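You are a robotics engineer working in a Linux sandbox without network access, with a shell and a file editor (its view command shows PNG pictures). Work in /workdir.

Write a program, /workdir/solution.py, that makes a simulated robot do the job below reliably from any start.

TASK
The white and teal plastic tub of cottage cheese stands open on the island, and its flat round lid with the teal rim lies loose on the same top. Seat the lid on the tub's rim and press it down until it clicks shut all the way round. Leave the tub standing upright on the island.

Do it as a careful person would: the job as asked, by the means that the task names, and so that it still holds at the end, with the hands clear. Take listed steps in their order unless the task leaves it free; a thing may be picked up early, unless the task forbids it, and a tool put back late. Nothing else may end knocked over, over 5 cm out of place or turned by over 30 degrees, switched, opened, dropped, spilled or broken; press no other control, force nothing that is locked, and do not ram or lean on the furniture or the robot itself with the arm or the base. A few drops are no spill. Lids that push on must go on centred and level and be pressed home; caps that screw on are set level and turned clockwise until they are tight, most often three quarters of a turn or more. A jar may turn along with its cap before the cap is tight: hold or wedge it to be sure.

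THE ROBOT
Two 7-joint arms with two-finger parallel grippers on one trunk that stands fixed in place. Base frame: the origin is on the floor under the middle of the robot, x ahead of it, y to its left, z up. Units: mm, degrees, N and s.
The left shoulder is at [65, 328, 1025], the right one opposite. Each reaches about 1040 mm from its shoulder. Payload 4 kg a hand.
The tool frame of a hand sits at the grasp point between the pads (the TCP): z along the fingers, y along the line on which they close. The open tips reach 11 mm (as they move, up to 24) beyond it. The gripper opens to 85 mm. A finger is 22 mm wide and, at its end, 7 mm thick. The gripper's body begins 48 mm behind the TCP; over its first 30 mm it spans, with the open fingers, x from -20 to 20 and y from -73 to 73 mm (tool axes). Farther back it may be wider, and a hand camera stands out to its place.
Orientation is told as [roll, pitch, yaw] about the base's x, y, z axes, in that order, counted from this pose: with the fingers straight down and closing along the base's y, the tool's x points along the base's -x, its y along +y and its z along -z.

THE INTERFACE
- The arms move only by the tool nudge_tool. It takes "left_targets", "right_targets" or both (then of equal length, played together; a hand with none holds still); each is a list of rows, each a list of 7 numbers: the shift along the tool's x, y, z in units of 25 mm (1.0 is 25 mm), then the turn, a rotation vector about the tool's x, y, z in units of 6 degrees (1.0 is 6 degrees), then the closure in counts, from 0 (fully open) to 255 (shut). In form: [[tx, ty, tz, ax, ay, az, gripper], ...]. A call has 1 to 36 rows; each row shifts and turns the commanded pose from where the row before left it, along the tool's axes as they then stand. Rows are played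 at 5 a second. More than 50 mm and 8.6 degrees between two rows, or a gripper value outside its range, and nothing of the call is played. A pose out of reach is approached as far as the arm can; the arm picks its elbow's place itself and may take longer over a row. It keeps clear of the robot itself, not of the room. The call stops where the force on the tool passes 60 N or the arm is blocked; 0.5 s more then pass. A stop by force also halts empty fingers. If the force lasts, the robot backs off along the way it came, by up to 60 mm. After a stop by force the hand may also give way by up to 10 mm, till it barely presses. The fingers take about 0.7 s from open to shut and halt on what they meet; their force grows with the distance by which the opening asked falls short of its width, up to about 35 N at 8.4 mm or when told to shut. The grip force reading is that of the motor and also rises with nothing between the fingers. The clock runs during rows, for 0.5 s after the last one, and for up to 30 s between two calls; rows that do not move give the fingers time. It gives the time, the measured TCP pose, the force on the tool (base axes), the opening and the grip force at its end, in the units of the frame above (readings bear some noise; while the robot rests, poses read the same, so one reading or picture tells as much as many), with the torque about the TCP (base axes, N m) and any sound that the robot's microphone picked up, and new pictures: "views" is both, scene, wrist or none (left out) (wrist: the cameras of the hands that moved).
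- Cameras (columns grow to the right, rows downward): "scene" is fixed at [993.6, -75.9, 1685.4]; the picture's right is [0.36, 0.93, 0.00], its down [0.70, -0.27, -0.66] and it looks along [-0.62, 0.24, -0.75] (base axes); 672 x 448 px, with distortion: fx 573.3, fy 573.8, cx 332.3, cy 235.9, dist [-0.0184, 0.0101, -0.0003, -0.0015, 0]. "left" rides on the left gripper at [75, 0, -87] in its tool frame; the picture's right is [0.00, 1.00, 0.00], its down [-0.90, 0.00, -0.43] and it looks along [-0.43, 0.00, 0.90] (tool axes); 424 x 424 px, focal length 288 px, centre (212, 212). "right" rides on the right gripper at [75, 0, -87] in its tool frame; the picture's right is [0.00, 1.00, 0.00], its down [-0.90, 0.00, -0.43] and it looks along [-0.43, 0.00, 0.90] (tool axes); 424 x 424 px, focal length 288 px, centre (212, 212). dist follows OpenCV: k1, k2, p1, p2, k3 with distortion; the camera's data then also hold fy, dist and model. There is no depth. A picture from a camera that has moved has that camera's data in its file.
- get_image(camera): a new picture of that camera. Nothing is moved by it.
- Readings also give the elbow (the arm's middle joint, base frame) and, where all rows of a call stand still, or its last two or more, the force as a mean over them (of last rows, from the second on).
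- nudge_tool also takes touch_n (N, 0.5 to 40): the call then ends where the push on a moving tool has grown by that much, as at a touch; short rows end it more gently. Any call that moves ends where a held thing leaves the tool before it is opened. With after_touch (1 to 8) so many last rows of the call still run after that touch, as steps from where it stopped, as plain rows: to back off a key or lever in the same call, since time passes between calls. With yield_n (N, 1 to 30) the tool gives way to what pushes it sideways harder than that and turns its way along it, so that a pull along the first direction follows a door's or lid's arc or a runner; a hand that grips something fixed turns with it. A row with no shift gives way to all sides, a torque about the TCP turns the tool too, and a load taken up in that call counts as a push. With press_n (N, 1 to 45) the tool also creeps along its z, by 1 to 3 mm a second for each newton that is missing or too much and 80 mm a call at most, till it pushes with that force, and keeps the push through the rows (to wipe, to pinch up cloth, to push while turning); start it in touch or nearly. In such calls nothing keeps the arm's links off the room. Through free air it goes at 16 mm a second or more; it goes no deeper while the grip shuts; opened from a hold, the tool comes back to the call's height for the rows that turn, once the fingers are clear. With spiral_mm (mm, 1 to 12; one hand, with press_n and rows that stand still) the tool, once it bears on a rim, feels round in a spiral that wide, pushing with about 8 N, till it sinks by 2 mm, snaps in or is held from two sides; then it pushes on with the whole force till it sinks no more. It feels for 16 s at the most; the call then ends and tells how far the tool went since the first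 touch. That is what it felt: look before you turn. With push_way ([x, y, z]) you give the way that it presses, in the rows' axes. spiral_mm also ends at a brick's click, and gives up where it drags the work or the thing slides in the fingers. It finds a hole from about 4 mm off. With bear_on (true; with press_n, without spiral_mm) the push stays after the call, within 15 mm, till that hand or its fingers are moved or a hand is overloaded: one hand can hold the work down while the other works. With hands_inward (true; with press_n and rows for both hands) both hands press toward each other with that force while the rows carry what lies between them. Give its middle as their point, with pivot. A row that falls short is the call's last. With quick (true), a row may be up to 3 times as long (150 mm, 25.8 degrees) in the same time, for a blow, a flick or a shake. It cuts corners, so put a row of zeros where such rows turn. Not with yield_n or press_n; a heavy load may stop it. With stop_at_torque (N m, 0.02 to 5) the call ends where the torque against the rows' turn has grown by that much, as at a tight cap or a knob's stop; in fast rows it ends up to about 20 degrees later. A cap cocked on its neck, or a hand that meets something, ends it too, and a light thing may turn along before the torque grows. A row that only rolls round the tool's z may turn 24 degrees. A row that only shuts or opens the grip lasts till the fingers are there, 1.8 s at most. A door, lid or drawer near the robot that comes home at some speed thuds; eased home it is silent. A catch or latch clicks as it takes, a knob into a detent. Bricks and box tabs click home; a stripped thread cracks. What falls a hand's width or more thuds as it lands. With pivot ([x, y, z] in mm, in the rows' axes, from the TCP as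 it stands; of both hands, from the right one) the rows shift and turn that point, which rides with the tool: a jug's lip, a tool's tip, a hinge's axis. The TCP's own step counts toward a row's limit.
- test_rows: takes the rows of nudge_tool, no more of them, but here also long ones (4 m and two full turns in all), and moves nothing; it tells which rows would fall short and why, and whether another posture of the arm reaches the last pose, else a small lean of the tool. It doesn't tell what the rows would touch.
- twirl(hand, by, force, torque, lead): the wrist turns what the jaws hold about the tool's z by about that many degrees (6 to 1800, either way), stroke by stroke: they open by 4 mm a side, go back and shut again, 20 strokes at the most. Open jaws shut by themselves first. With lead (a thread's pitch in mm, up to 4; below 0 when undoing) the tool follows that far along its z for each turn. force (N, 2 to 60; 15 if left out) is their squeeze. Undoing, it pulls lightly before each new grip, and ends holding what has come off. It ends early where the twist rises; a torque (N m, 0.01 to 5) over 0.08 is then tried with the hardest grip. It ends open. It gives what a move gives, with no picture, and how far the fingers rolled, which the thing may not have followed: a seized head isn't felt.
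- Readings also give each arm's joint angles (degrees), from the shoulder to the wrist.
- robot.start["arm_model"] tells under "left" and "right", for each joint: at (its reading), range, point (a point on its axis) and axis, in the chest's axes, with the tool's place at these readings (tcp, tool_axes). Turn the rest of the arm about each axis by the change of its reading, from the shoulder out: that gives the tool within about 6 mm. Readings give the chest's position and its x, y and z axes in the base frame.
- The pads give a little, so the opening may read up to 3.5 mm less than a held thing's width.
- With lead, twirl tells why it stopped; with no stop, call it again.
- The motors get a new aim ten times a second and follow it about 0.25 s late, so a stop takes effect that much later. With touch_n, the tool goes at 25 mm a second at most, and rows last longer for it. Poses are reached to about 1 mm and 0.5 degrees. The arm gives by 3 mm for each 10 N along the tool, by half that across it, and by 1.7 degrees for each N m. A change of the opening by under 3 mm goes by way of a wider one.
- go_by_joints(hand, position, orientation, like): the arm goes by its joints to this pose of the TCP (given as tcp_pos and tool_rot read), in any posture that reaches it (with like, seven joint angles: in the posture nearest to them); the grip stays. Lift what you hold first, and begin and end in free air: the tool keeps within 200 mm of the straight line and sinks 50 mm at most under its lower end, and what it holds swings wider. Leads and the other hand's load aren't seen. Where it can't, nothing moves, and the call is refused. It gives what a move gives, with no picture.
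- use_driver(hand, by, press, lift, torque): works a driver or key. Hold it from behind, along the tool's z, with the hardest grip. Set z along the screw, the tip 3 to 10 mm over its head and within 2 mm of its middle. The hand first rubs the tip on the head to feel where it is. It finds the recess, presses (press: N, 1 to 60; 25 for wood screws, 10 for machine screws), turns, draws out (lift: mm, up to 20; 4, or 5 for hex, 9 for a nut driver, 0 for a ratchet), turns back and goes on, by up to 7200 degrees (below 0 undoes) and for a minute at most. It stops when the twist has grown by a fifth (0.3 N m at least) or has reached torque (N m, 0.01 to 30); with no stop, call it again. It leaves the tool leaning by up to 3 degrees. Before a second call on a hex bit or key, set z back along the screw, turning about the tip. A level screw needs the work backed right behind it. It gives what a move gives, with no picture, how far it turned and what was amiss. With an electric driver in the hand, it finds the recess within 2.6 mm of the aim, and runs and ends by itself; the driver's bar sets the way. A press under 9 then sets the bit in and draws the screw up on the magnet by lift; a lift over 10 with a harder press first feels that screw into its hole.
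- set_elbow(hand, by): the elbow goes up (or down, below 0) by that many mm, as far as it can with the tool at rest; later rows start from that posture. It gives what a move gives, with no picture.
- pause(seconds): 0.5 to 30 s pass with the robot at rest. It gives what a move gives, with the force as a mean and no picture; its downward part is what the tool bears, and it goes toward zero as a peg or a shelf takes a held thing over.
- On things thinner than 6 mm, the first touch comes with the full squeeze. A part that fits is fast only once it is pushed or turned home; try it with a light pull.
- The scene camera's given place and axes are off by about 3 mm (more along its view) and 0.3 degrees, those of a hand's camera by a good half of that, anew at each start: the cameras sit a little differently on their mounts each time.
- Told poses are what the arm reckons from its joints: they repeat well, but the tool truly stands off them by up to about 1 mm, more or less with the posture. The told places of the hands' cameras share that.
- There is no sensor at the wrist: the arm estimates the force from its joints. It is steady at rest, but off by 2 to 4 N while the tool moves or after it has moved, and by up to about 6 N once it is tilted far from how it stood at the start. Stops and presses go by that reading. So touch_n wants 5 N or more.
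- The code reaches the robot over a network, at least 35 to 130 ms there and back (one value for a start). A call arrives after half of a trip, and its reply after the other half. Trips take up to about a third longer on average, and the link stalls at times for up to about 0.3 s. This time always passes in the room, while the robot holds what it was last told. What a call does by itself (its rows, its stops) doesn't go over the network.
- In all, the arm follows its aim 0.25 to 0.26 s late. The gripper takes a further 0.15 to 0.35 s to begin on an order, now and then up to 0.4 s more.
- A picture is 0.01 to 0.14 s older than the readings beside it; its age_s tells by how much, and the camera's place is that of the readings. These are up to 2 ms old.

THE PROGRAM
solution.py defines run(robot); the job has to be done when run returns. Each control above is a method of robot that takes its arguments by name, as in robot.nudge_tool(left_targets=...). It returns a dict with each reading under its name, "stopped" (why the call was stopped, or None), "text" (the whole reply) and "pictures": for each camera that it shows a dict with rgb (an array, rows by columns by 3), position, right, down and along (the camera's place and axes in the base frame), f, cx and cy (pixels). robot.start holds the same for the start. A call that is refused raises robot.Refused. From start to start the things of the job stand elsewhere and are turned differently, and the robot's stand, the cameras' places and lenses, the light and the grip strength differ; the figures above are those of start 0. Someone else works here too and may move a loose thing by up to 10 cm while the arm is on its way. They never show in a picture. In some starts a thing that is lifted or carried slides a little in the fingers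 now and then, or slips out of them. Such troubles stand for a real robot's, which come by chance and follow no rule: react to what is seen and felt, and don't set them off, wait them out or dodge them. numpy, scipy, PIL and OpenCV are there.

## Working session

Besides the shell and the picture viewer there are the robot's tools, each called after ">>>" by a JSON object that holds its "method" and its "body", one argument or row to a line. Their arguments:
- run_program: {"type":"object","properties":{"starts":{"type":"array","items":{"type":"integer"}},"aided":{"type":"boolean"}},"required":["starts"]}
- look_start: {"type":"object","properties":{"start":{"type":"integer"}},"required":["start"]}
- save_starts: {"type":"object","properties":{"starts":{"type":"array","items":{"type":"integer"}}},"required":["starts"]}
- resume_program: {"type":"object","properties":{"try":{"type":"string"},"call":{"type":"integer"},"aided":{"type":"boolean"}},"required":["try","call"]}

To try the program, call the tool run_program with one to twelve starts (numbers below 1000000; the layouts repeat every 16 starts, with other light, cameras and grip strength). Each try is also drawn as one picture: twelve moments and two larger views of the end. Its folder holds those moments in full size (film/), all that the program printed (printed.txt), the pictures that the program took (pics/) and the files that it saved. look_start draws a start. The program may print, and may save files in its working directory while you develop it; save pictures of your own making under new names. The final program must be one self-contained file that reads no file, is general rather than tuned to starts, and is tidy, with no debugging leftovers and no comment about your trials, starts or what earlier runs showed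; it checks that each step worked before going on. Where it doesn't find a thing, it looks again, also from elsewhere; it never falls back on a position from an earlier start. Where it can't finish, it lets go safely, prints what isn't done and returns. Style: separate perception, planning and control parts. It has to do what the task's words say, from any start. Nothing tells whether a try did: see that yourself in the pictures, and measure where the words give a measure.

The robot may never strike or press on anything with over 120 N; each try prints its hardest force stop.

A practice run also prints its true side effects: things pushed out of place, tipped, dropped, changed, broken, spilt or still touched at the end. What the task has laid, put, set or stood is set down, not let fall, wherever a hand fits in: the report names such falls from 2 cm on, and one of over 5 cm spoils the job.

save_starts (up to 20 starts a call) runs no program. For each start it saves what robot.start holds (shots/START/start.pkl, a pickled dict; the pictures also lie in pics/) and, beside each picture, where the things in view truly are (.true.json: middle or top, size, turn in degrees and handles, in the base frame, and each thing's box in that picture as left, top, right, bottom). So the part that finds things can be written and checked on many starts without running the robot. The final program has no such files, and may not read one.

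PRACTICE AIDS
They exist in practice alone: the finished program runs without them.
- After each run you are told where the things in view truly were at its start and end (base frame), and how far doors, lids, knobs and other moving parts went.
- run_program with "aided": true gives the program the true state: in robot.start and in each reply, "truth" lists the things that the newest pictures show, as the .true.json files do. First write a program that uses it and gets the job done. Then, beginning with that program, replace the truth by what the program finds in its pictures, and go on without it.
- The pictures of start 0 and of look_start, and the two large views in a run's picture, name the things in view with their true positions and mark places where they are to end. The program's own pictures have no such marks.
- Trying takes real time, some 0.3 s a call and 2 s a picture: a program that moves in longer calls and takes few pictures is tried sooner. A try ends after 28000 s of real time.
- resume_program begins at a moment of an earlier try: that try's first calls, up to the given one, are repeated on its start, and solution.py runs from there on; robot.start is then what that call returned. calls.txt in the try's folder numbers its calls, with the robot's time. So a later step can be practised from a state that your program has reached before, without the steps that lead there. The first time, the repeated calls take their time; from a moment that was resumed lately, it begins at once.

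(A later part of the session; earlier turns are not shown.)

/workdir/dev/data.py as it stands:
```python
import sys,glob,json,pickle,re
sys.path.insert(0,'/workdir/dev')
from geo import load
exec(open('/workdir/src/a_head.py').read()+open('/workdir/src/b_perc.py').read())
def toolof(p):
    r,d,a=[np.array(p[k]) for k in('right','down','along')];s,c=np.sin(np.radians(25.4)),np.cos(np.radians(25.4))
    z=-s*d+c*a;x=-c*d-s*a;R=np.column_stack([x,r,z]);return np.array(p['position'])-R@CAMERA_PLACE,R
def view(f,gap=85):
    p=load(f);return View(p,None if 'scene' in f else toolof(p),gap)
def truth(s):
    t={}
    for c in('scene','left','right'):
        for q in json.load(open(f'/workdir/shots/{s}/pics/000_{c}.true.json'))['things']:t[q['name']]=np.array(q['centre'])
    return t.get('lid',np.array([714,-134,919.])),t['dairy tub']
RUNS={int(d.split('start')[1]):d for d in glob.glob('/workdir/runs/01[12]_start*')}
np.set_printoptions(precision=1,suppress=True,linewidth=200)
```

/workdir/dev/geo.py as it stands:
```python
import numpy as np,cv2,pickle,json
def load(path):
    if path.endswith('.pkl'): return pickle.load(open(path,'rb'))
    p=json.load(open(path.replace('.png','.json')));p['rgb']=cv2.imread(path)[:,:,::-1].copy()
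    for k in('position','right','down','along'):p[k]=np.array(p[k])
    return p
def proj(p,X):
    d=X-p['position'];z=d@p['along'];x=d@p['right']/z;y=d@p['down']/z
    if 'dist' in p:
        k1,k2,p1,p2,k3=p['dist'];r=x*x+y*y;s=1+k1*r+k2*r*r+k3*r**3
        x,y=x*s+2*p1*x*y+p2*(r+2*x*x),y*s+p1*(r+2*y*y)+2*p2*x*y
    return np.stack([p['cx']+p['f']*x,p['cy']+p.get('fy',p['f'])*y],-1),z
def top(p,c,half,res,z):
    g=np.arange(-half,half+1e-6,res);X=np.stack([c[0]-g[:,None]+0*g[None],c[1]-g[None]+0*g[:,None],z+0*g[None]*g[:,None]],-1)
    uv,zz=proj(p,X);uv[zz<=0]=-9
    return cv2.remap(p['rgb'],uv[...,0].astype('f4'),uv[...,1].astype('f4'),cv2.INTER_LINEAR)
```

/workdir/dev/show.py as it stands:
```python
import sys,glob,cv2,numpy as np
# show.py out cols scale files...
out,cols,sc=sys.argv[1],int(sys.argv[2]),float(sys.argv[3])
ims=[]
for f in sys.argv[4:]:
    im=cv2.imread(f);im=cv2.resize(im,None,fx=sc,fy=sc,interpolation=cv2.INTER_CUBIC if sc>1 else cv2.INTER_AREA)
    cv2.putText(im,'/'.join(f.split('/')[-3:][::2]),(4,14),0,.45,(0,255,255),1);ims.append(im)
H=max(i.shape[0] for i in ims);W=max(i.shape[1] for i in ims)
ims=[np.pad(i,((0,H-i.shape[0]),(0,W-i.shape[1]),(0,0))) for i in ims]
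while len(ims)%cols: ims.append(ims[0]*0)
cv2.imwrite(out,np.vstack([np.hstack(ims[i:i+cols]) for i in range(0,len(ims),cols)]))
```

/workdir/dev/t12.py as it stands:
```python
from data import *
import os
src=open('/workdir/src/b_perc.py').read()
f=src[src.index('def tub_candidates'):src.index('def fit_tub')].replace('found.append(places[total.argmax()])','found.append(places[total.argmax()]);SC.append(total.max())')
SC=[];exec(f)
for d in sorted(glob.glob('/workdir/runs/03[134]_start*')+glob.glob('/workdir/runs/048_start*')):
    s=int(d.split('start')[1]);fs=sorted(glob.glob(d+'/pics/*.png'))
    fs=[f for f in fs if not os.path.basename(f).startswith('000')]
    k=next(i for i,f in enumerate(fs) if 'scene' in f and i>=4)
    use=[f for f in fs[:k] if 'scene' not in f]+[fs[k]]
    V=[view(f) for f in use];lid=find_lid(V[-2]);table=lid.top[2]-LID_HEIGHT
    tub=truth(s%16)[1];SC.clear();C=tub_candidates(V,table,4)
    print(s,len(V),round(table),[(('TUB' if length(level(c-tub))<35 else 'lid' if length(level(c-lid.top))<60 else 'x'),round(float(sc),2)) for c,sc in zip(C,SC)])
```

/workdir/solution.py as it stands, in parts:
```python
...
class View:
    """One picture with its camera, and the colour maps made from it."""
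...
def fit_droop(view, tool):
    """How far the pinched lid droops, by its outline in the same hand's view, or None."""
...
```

View /tmp/m.png

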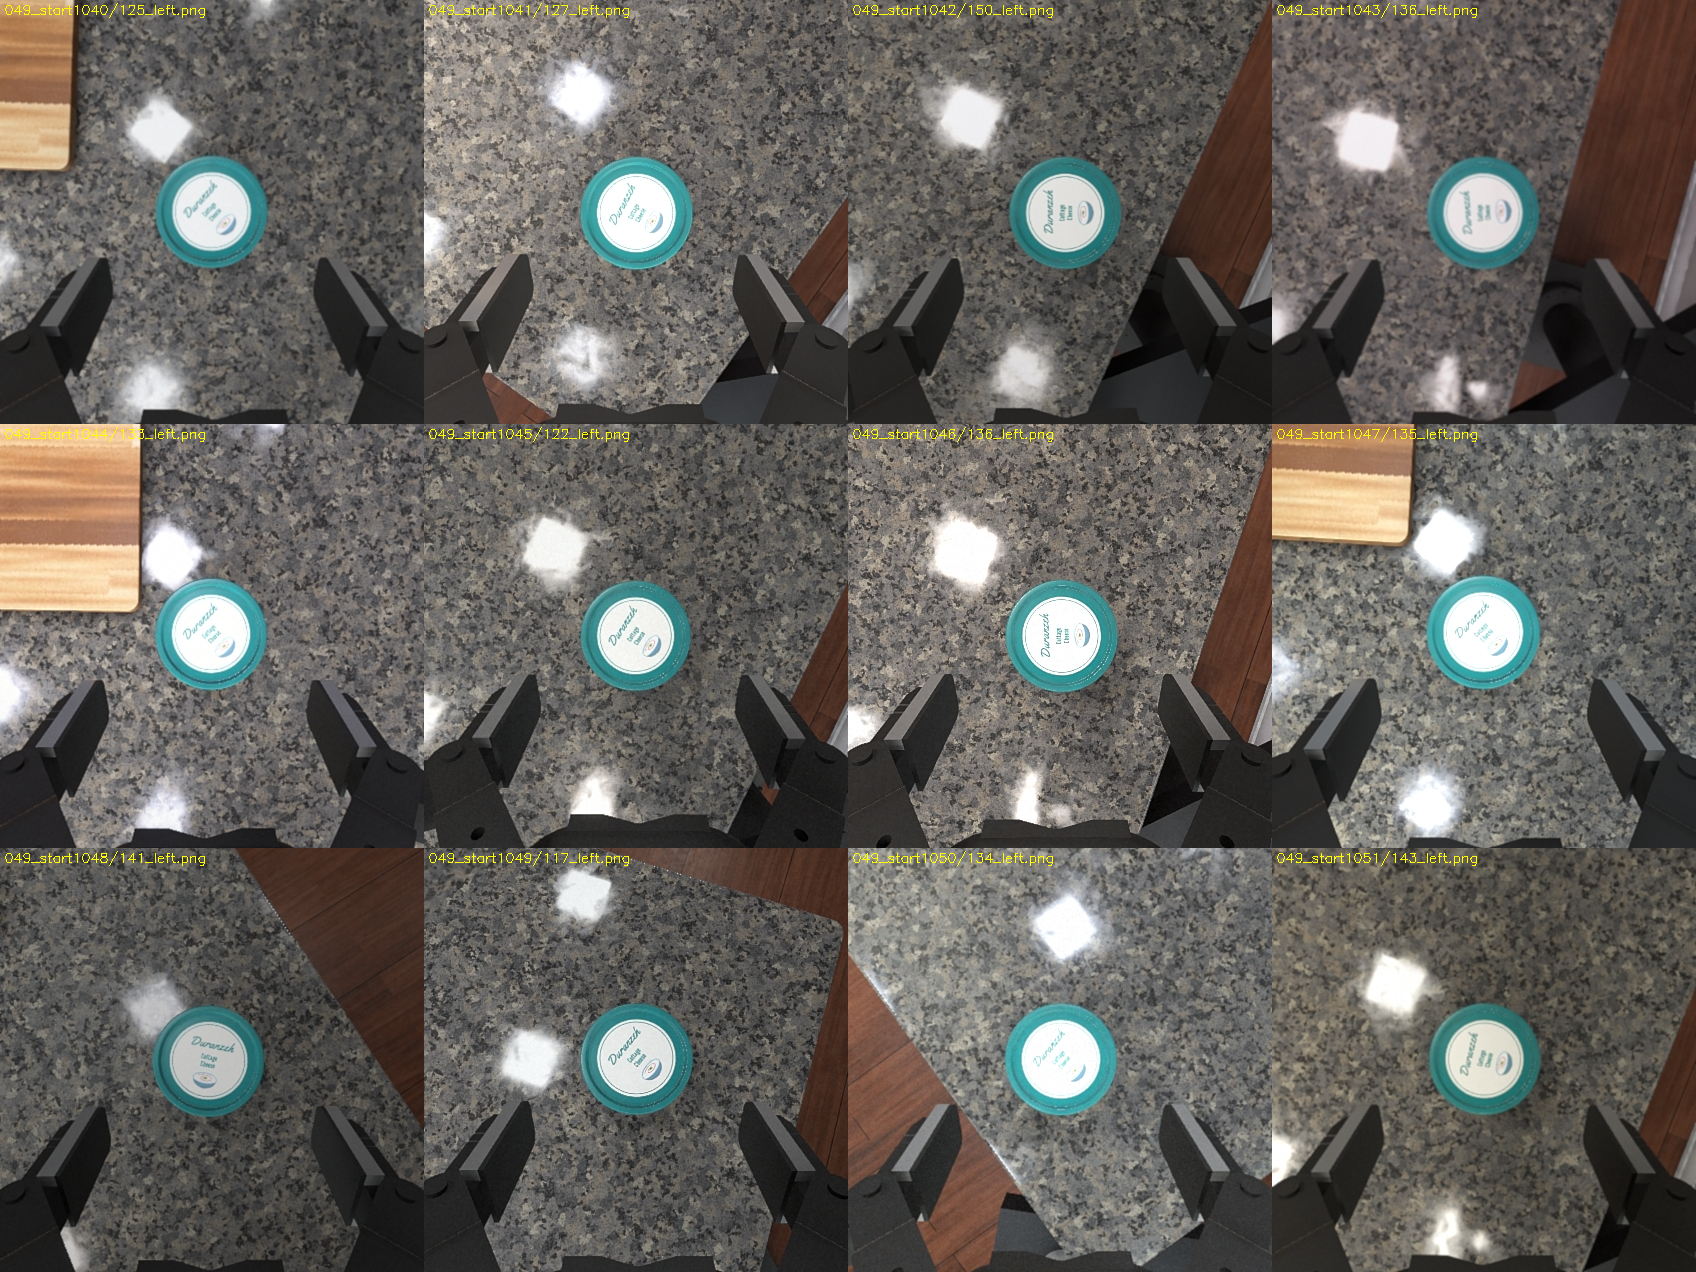

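View /workdir/runs/049_start1042/film.png

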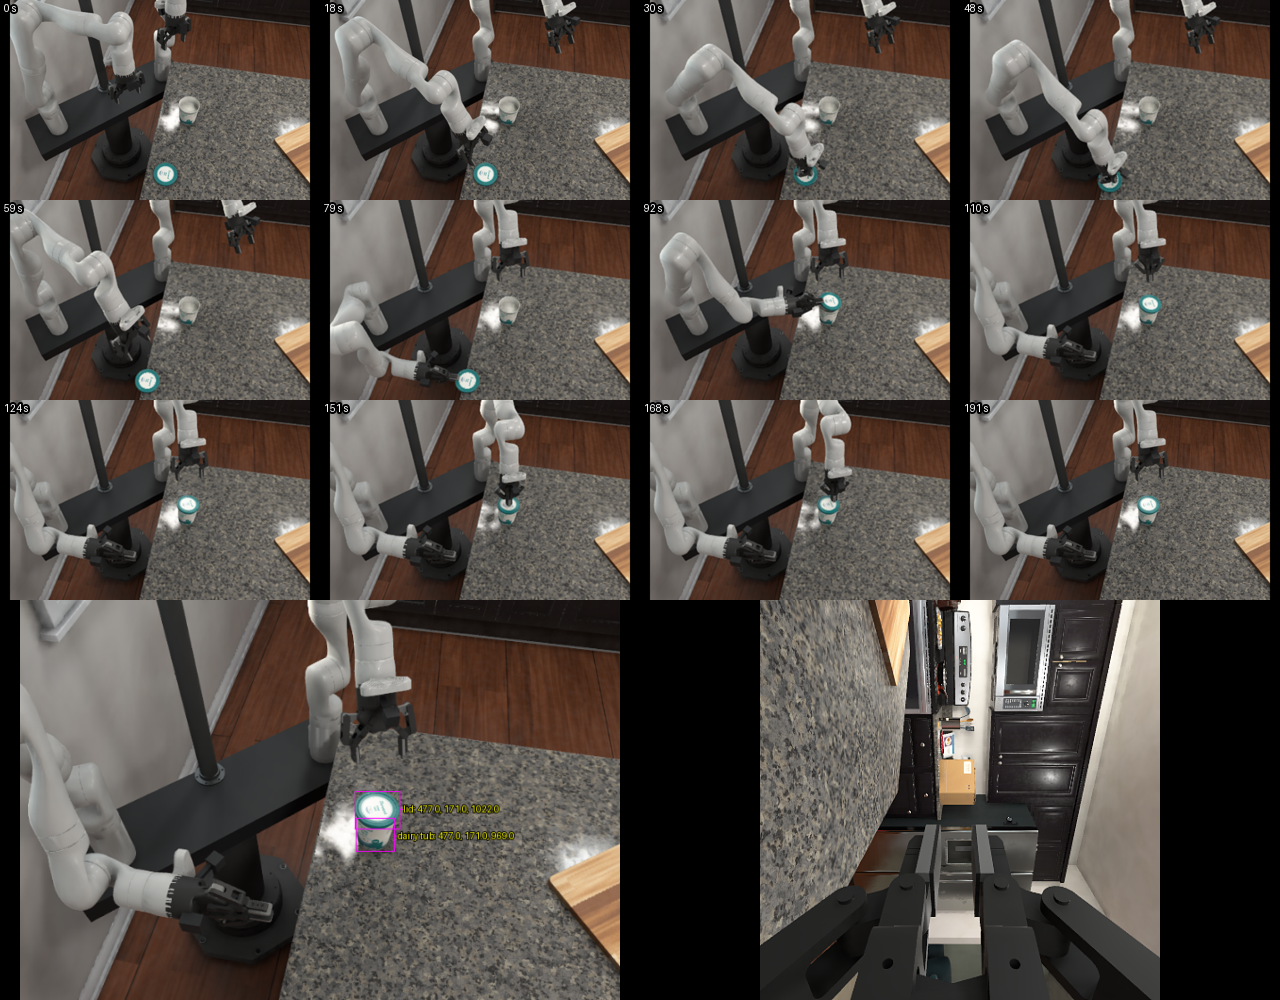

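>>> {"method": "run_program", "body": {
  "starts": [52012,183757,406702,777791,91368,250089,333338,608411,845124,129607,470945,999990],
  "aided": false
}}

```text
start 52012: the program ran to its end; ended at 172 s after 111 calls; force stops 0; side effects: none; picture: runs/050_start52012/film.png
truly, at the start (base frame, mm): dairy tub middle [696.0, 301.0, 969.0], turned 74.0 degrees; lid middle [643.0, -64.0, 919.0], turned -45.0 degrees
truly, at the end (base frame, mm): dairy tub middle [696.0, 301.0, 969.0], turned 74.0 degrees; lid middle [696.0, 301.0, 1022.0], turned -47.0 degrees
truly, parts that move: island cupboard right door turns from 0 (shut) to 95 (open) degrees: 0 at the start, 0 to 0 on the way, 0 at the end
The lid is shut all round and the tub stands on the island.

start 183757: the program ran to its end; ended at 162 s after 102 calls; force stops 0; side effects: none; picture: runs/050_start183757/film.png
truly, at the start (base frame, mm): dairy tub middle [691.0, 120.0, 969.0], turned -14.0 degrees; lid middle [643.0, -134.0, 919.0], turned -45.0 degrees
truly, at the end (base frame, mm): dairy tub middle [691.0, 119.0, 969.0], turned -14.0 degrees; lid middle [691.0, 119.0, 1022.0], turned -55.0 degrees
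truly, parts that move: island cupboard right door turns from 0 (shut) to 95 (open) degrees: 0 at the start, 0 to 0 on the way, 0 at the end
The lid is shut all round and the tub stands on the island.

start 406702: the program ran to its end; ended at 141 s after 87 calls; force stops 0; side effects: none; picture: runs/050_start406702/film.png
truly, at the start (base frame, mm): dairy tub middle [804.0, 260.0, 969.0], turned -49.0 degrees; lid middle [643.0, -64.0, 919.0], turned -45.0 degrees
truly, at the end (base frame, mm): dairy tub middle [804.0, 259.0, 969.0], turned -49.0 degrees; lid middle [804.0, 259.0, 1022.0], turned -54.0 degrees
truly, parts that move: island cupboard right door turns from 0 (shut) to 95 (open) degrees: 0 at the start, 0 to 0 on the way, 0 at the end
The lid is shut all round and the tub stands on the island.

start 777791: the program ran to its end; ended at 144 s after 89 calls; force stops 0; side effects: none; picture: runs/050_start777791/film.png
truly, at the start (base frame, mm): dairy tub middle [769.0, 249.0, 969.0], turned 175.0 degrees; lid middle [714.0, -134.0, 919.0], turned -45.0 degrees
truly, at the end (base frame, mm): dairy tub middle [770.0, 249.0, 969.0], turned 175.0 degrees; lid middle [770.0, 249.0, 1022.0], turned -50.0 degrees
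truly, parts that move: island cupboard right door turns from 0 (shut) to 95 (open) degrees: 0 at the start, 0 to 0 on the way, 0 at the end
The lid is shut all round and the tub stands on the island.

start 91368: the program ran to its end; ended at 206 s after 122 calls; force stops 0; side effects: none; picture: runs/050_start91368/film.png
truly, at the start (base frame, mm): dairy tub middle [701.0, -67.0, 969.0], turned 176.0 degrees; lid middle [410.0, 50.0, 919.0], turned -90.0 degrees
truly, at the end (base frame, mm): dairy tub middle [701.0, -67.0, 969.0], turned 176.0 degrees; lid middle [701.0, -67.0, 1022.0], turned -138.0 degrees
The lid is shut all round and the tub stands on the island.

start 250089: the program ran to its end; ended at 162 s after 104 calls; force stops 0; side effects: none; picture: runs/050_start250089/film.png
truly, at the start (base frame, mm): dairy tub middle [778.0, -21.0, 969.0], turned 123.0 degrees; lid middle [679.0, -99.0, 919.0], turned -45.0 degrees
truly, at the end (base frame, mm): dairy tub middle [778.0, -21.0, 969.0], turned 123.0 degrees; lid middle [778.0, -21.0, 1022.0], turned -65.0 degrees
truly, parts that move: island cupboard right door turns from 0 (shut) to 95 (open) degrees: 0 at the start, 0 to 0 on the way, 0 at the end
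The lid is shut all round and the tub stands on the island.

start 333338: the program ran to its end; ended at 174 s after 113 calls; force stops 0; side effects: none; picture: runs/050_start333338/film.png
truly, at the start (base frame, mm): dairy tub middle [452.0, 398.0, 969.0], turned -172.0 degrees; lid middle [679.0, -99.0, 919.0], turned -45.0 degrees
truly, at the end (base frame, mm): dairy tub middle [452.0, 398.0, 969.0], turned -172.0 degrees; lid middle [452.0, 398.0, 1022.0], turned -29.0 degrees
truly, parts that move: island cupboard right door turns from 0 (shut) to 95 (open) degrees: 0 at the start, 0 to 0 on the way, 0 at the end
The lid is shut all round and the tub stands on the island.

start 608411: the program ran to its end; ended at 176 s after 111 calls; force stops 0; side effects: none; picture: runs/050_start608411/film.png
truly, at the start (base frame, mm): dairy tub middle [593.0, 104.0, 969.0], turned -79.0 degrees; lid middle [644.0, -134.0, 919.0], turned -45.0 degrees
truly, at the end (base frame, mm): dairy tub middle [594.0, 104.0, 969.0], turned -79.0 degrees; lid middle [594.0, 104.0, 1022.0], turned -41.0 degrees
truly, parts that move: island cupboard right door turns from 0 (shut) to 95 (open) degrees: 0 at the start, 0 to 0 on the way, 0 at the end
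The lid is shut all round and the tub stands on the island.

start 845124: the program ran to its end; ended at 165 s after 105 calls; force stops 0; side effects: none; picture: runs/050_start845124/film.png
truly, at the start (base frame, mm): dairy tub middle [774.0, 223.0, 969.0], turned -83.0 degrees; lid middle [679.0, -170.0, 919.0], turned -45.0 degrees
truly, at the end (base frame, mm): dairy tub middle [775.0, 223.0, 969.0], turned -82.0 degrees; lid middle [775.0, 223.0, 1022.0], turned -52.0 degrees; large paddle board middle [1008.0, 556.0, 922.0], turned -99.0 degrees
truly, parts that move: island cupboard right door turns from 0 (shut) to 95 (open) degrees: 0 at the start, 0 to 0 on the way, 0 at the end
The lid is shut all round and the tub stands on the island.

start 129607: the program ran to its end; ended at 156 s after 102 calls; force stops 0; side effects: none; picture: runs/050_start129607/film.png
truly, at the start (base frame, mm): dairy tub middle [737.0, 262.0, 969.0], turned -162.0 degrees
truly, at the end (base frame, mm): dairy tub middle [737.0, 262.0, 969.0], turned -162.0 degrees; lid middle [737.0, 262.0, 1022.0], turned -49.0 degrees
truly, parts that move: island cupboard right door turns from 0 (shut) to 95 (open) degrees: 0 at the start, 0 to 0 on the way, 0 at the end
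The lid is shut all round and the tub stands on the island.

start 470945: the program ran to its end; ended at 184 s after 121 calls; force stops 0; side effects: none; picture: runs/050_start470945/film.png
truly, at the start (base frame, mm): dairy tub middle [498.0, 257.0, 969.0], turned -131.0 degrees; lid middle [679.0, -99.0, 919.0], turned -45.0 degrees
truly, at the end (base frame, mm): dairy tub middle [498.0, 257.0, 969.0], turned -131.0 degrees; lid middle [498.0, 257.0, 1022.0], turned -38.0 degrees
truly, parts that move: island cupboard right door turns from 0 (shut) to 95 (open) degrees: 0 at the start, 0 to 0 on the way, 0 at the end
The lid is shut all round and the tub stands on the island.

start 999990: the program ran to its end; ended at 174 s after 111 calls; force stops 0; side effects: none; picture: runs/050_start999990/film.png
truly, at the start (base frame, mm): dairy tub middle [544.0, 95.0, 969.0], turned -35.0 degrees; lid middle [679.0, -170.0, 919.0], turned -45.0 degrees
truly, at the end (base frame, mm): dairy tub middle [545.0, 95.0, 969.0], turned -35.0 degrees; lid middle [545.0, 95.0, 1022.0], turned -29.0 degrees
truly, parts that move: island cupboard right door turns from 0 (shut) to 95 (open) degrees: 0 at the start, 0 to 0 on the way, 0 at the end
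The lid is shut all round and the tub stands on the island.
```

```bash
cd /workdir/dev; cat > t13.py <<'E'
from data import *
for d in sorted(glob.glob('/workdir/runs/049_start*')+glob.glob('/workdir/runs/050_start*')):
    out=[]
    fs=[f for f in sorted(glob.glob(d+'/pics/*.png')) if 'scene' not in f]
    side=[f for f in fs if abs(toolof(load(f))[1][2,1])>0.5]
    for f in side[1:]:
        p=load(f);out.append(fit_droop(View(p,toolof(p),9.5),toolof(p)))
    print(d.split('/')[-1],out,'Setback' in open(d+'/printed.txt').read())
E
python3 t13.py; cd ..; python3 dev/show.py /tmp/m.png 4 0.7 $(for d in runs/050_start*; do ls $d/film/*.png | tail -1; done); cmp solution.py runs/050_start999990/solution.py && echo same; md5sum solution.py
```

```text
049_start1040 [0, 4, 3, 4] False
049_start1041 [1, 2, 2, 2] False
049_start1042 [0, 1, 0, 0] False
049_start1043 [-1, 0, 0, 2] False
049_start1044 [3, 4, 2, 4] False
049_start1045 [0, 2, 2, 2] False
049_start1046 [19, 18, 18, 18] False
049_start1047 [1, 0, -1, 0] False
049_start1048 [1, 2, 0, 1] False
049_start1049 [1, 2, 2, 2] False
049_start1050 [0, 2, 3, 3] False
049_start1051 [0, -1, 0, 1, 1, 1] False
050_start129607 [2, 4, 3, 4] False
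050_start183757 [0, 3, 3, 3] False
050_start250089 [2, 2, 2, 2] False
050_start333338 [-1, 0, 2, 2] False
050_start406702 [1, 2, 0, -1] False
050_start470945 [None, 0, 1, 1, 1] False
050_start52012 [0, 1, 1, 0] False
050_start608411 [1, 1, 1, 0] False
050_start777791 [2, 5, 5, 5] False
050_start845124 [0, 2, 3, 2] False
050_start91368 [2, -1, -1, -1] False
050_start999990 [1, 1, 1, 1] False
same
a69ce013091650ea6bc9ccacd25a2298  solution.py
```

View /tmp/m.png

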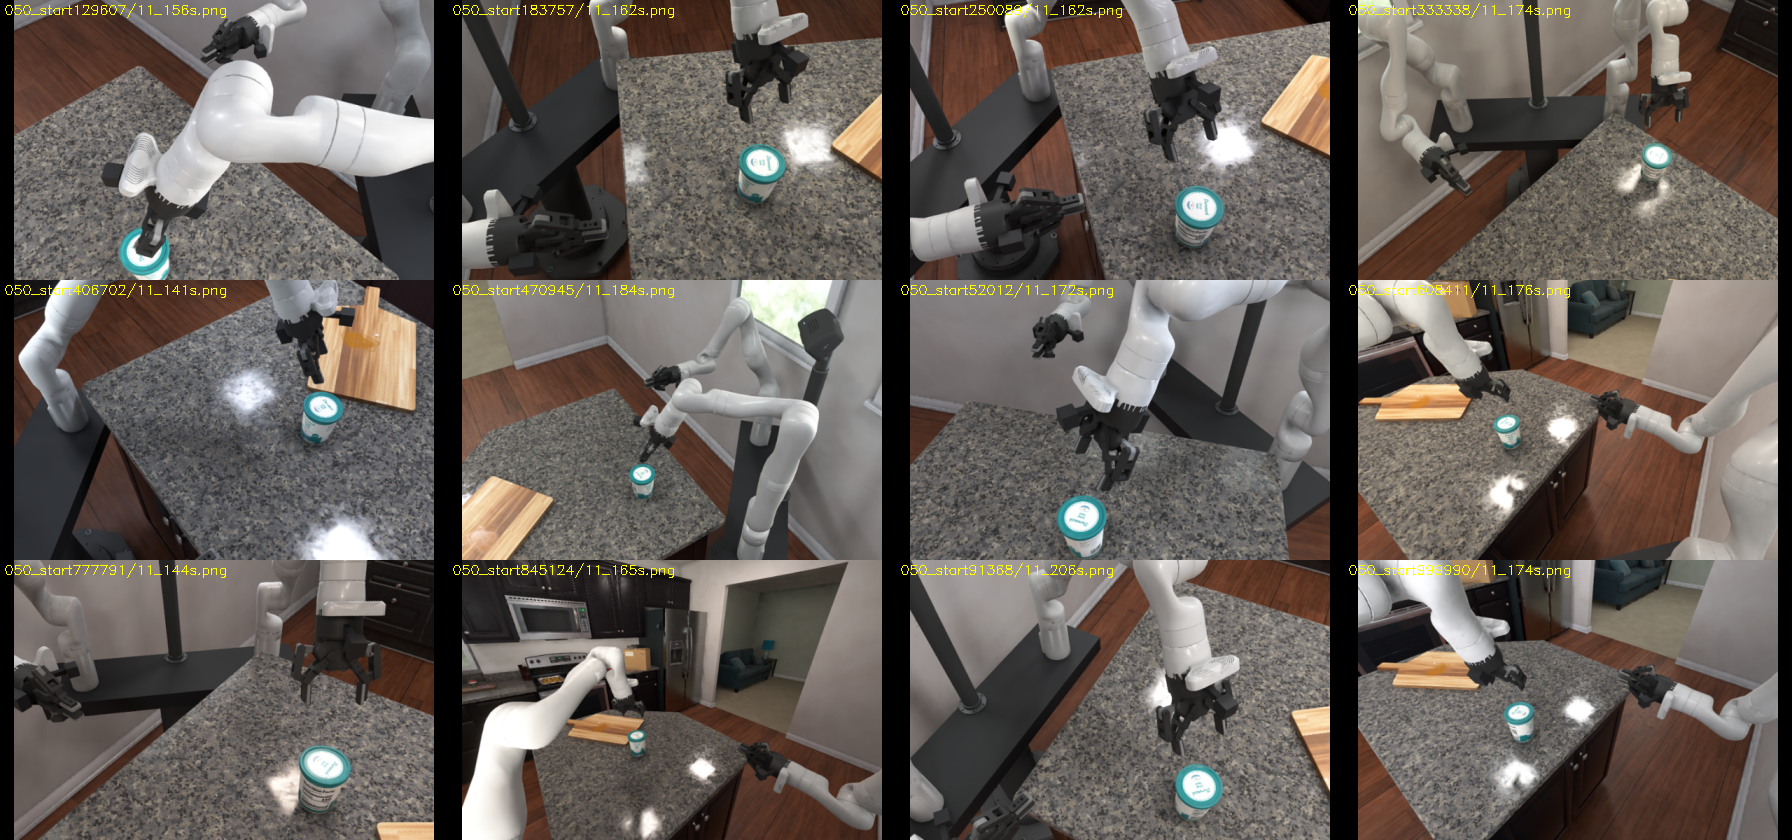

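```bash
cd /workdir/dev; ls ../runs/050_start470945/pics/*.png | xargs -n1 basename | tr '\n' ' '; sed -i "s#glob.glob('/workdir/runs/03\[134\]_start\*')+glob.glob('/workdir/runs/048_start\*')#glob.glob('/workdir/runs/049_start*')+glob.glob('/workdir/runs/050_start*')#" t12.py; python3 t12.py
```

```text
000_left.png 000_right.png 000_scene.png 001_right.png 002_left.png 007_right.png 009_right.png 010_scene.png 012_right.png 017_right.png 027_right.png 032_right.png 041_right.png 049_left.png 051_left.png 052_right.png 053_left.png 054_scene.png 056_left.png 058_left.png 061_left.png 063_left.png 066_left.png 068_left.png 070_left.png 071_scene.png 073_left.png 074_right.png 083_right.png 086_left.png 087_right.png 090_right.png 091_left.png 093_right.png 094_left.png 097_left.png 106_left.png 110_left.png 118_left.png 122_left.png 145_left.png 1040 5 916 [('TUB', 0.64), ('x', 0.25), ('x', 0.21)]
1041 6 912 [('TUB', 0.66), ('lid', 0.48), ('x', 0.2)]
1042 5 910 [('TUB', 1.06), ('lid', 0.51), ('x', 0.24)]
1043 5 911 [('TUB', 1.31), ('lid', 0.23)]
1044 5 911 [('TUB', 1.06), ('lid', 0.23)]
1045 5 915 [('TUB', 0.56), ('lid', 0.34), ('x', 0.28), ('x', 0.22)]
1046 5 912 [('TUB', 1.2), ('x', 0.21)]
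1047 5 912 [('TUB', 0.87)]
1048 5 913 [('TUB', 1.06), ('lid', 0.33)]
1049 5 909 [('TUB', 1.3), ('lid', 0.61), ('x', 0.2)]
1050 5 916 [('TUB', 1.04), ('x', 0.34), ('lid', 0.3), ('x', 0.22)]
1051 5 914 [('TUB', 1.17), ('lid', 0.29)]
129607 5 912 [('TUB', 1.05), ('lid', 0.37), ('x', 0.3), ('x', 0.16)]
183757 5 914 [('TUB', 0.93), ('lid', 0.25)]
250089 5 911 [('TUB', 1.58), ('lid', 0.49), ('x', 0.22)]
333338 5 913 [('TUB', 0.9), ('lid', 0.45), ('x', 0.29), ('x', 0.22)]
406702 5 914 [('TUB', 0.74), ('lid', 0.24), ('x', 0.18)]
470945 5 910 [('x', 0.2)]
52012 5 911 [('TUB', 0.75), ('lid', 0.32)]
608411 5 912 [('TUB', 0.84), ('lid', 0.21)]
777791 5 914 [('TUB', 0.6), ('lid', 0.34), ('x', 0.21)]
845124 5 911 [('TUB', 0.96), ('lid', 0.2)]
91368 5 911 [('TUB', 0.71), ('lid', 0.49), ('x', 0.29)]
999990 5 911 [('TUB', 1.52), ('lid', 0.4), ('x', 0.15)]
```

```bash
cd /workdir/dev; python3 show.py /tmp/m.png 5 0.75 ../runs/050_start470945/pics/{010_scene,001_right,002_left,007_right,009_right,049_left,051_left,053_left,054_scene,056_left,058_left,061_left,063_left,066_left,068_left,070_left,071_scene,073_left}.png
```

```text
(no output)
```

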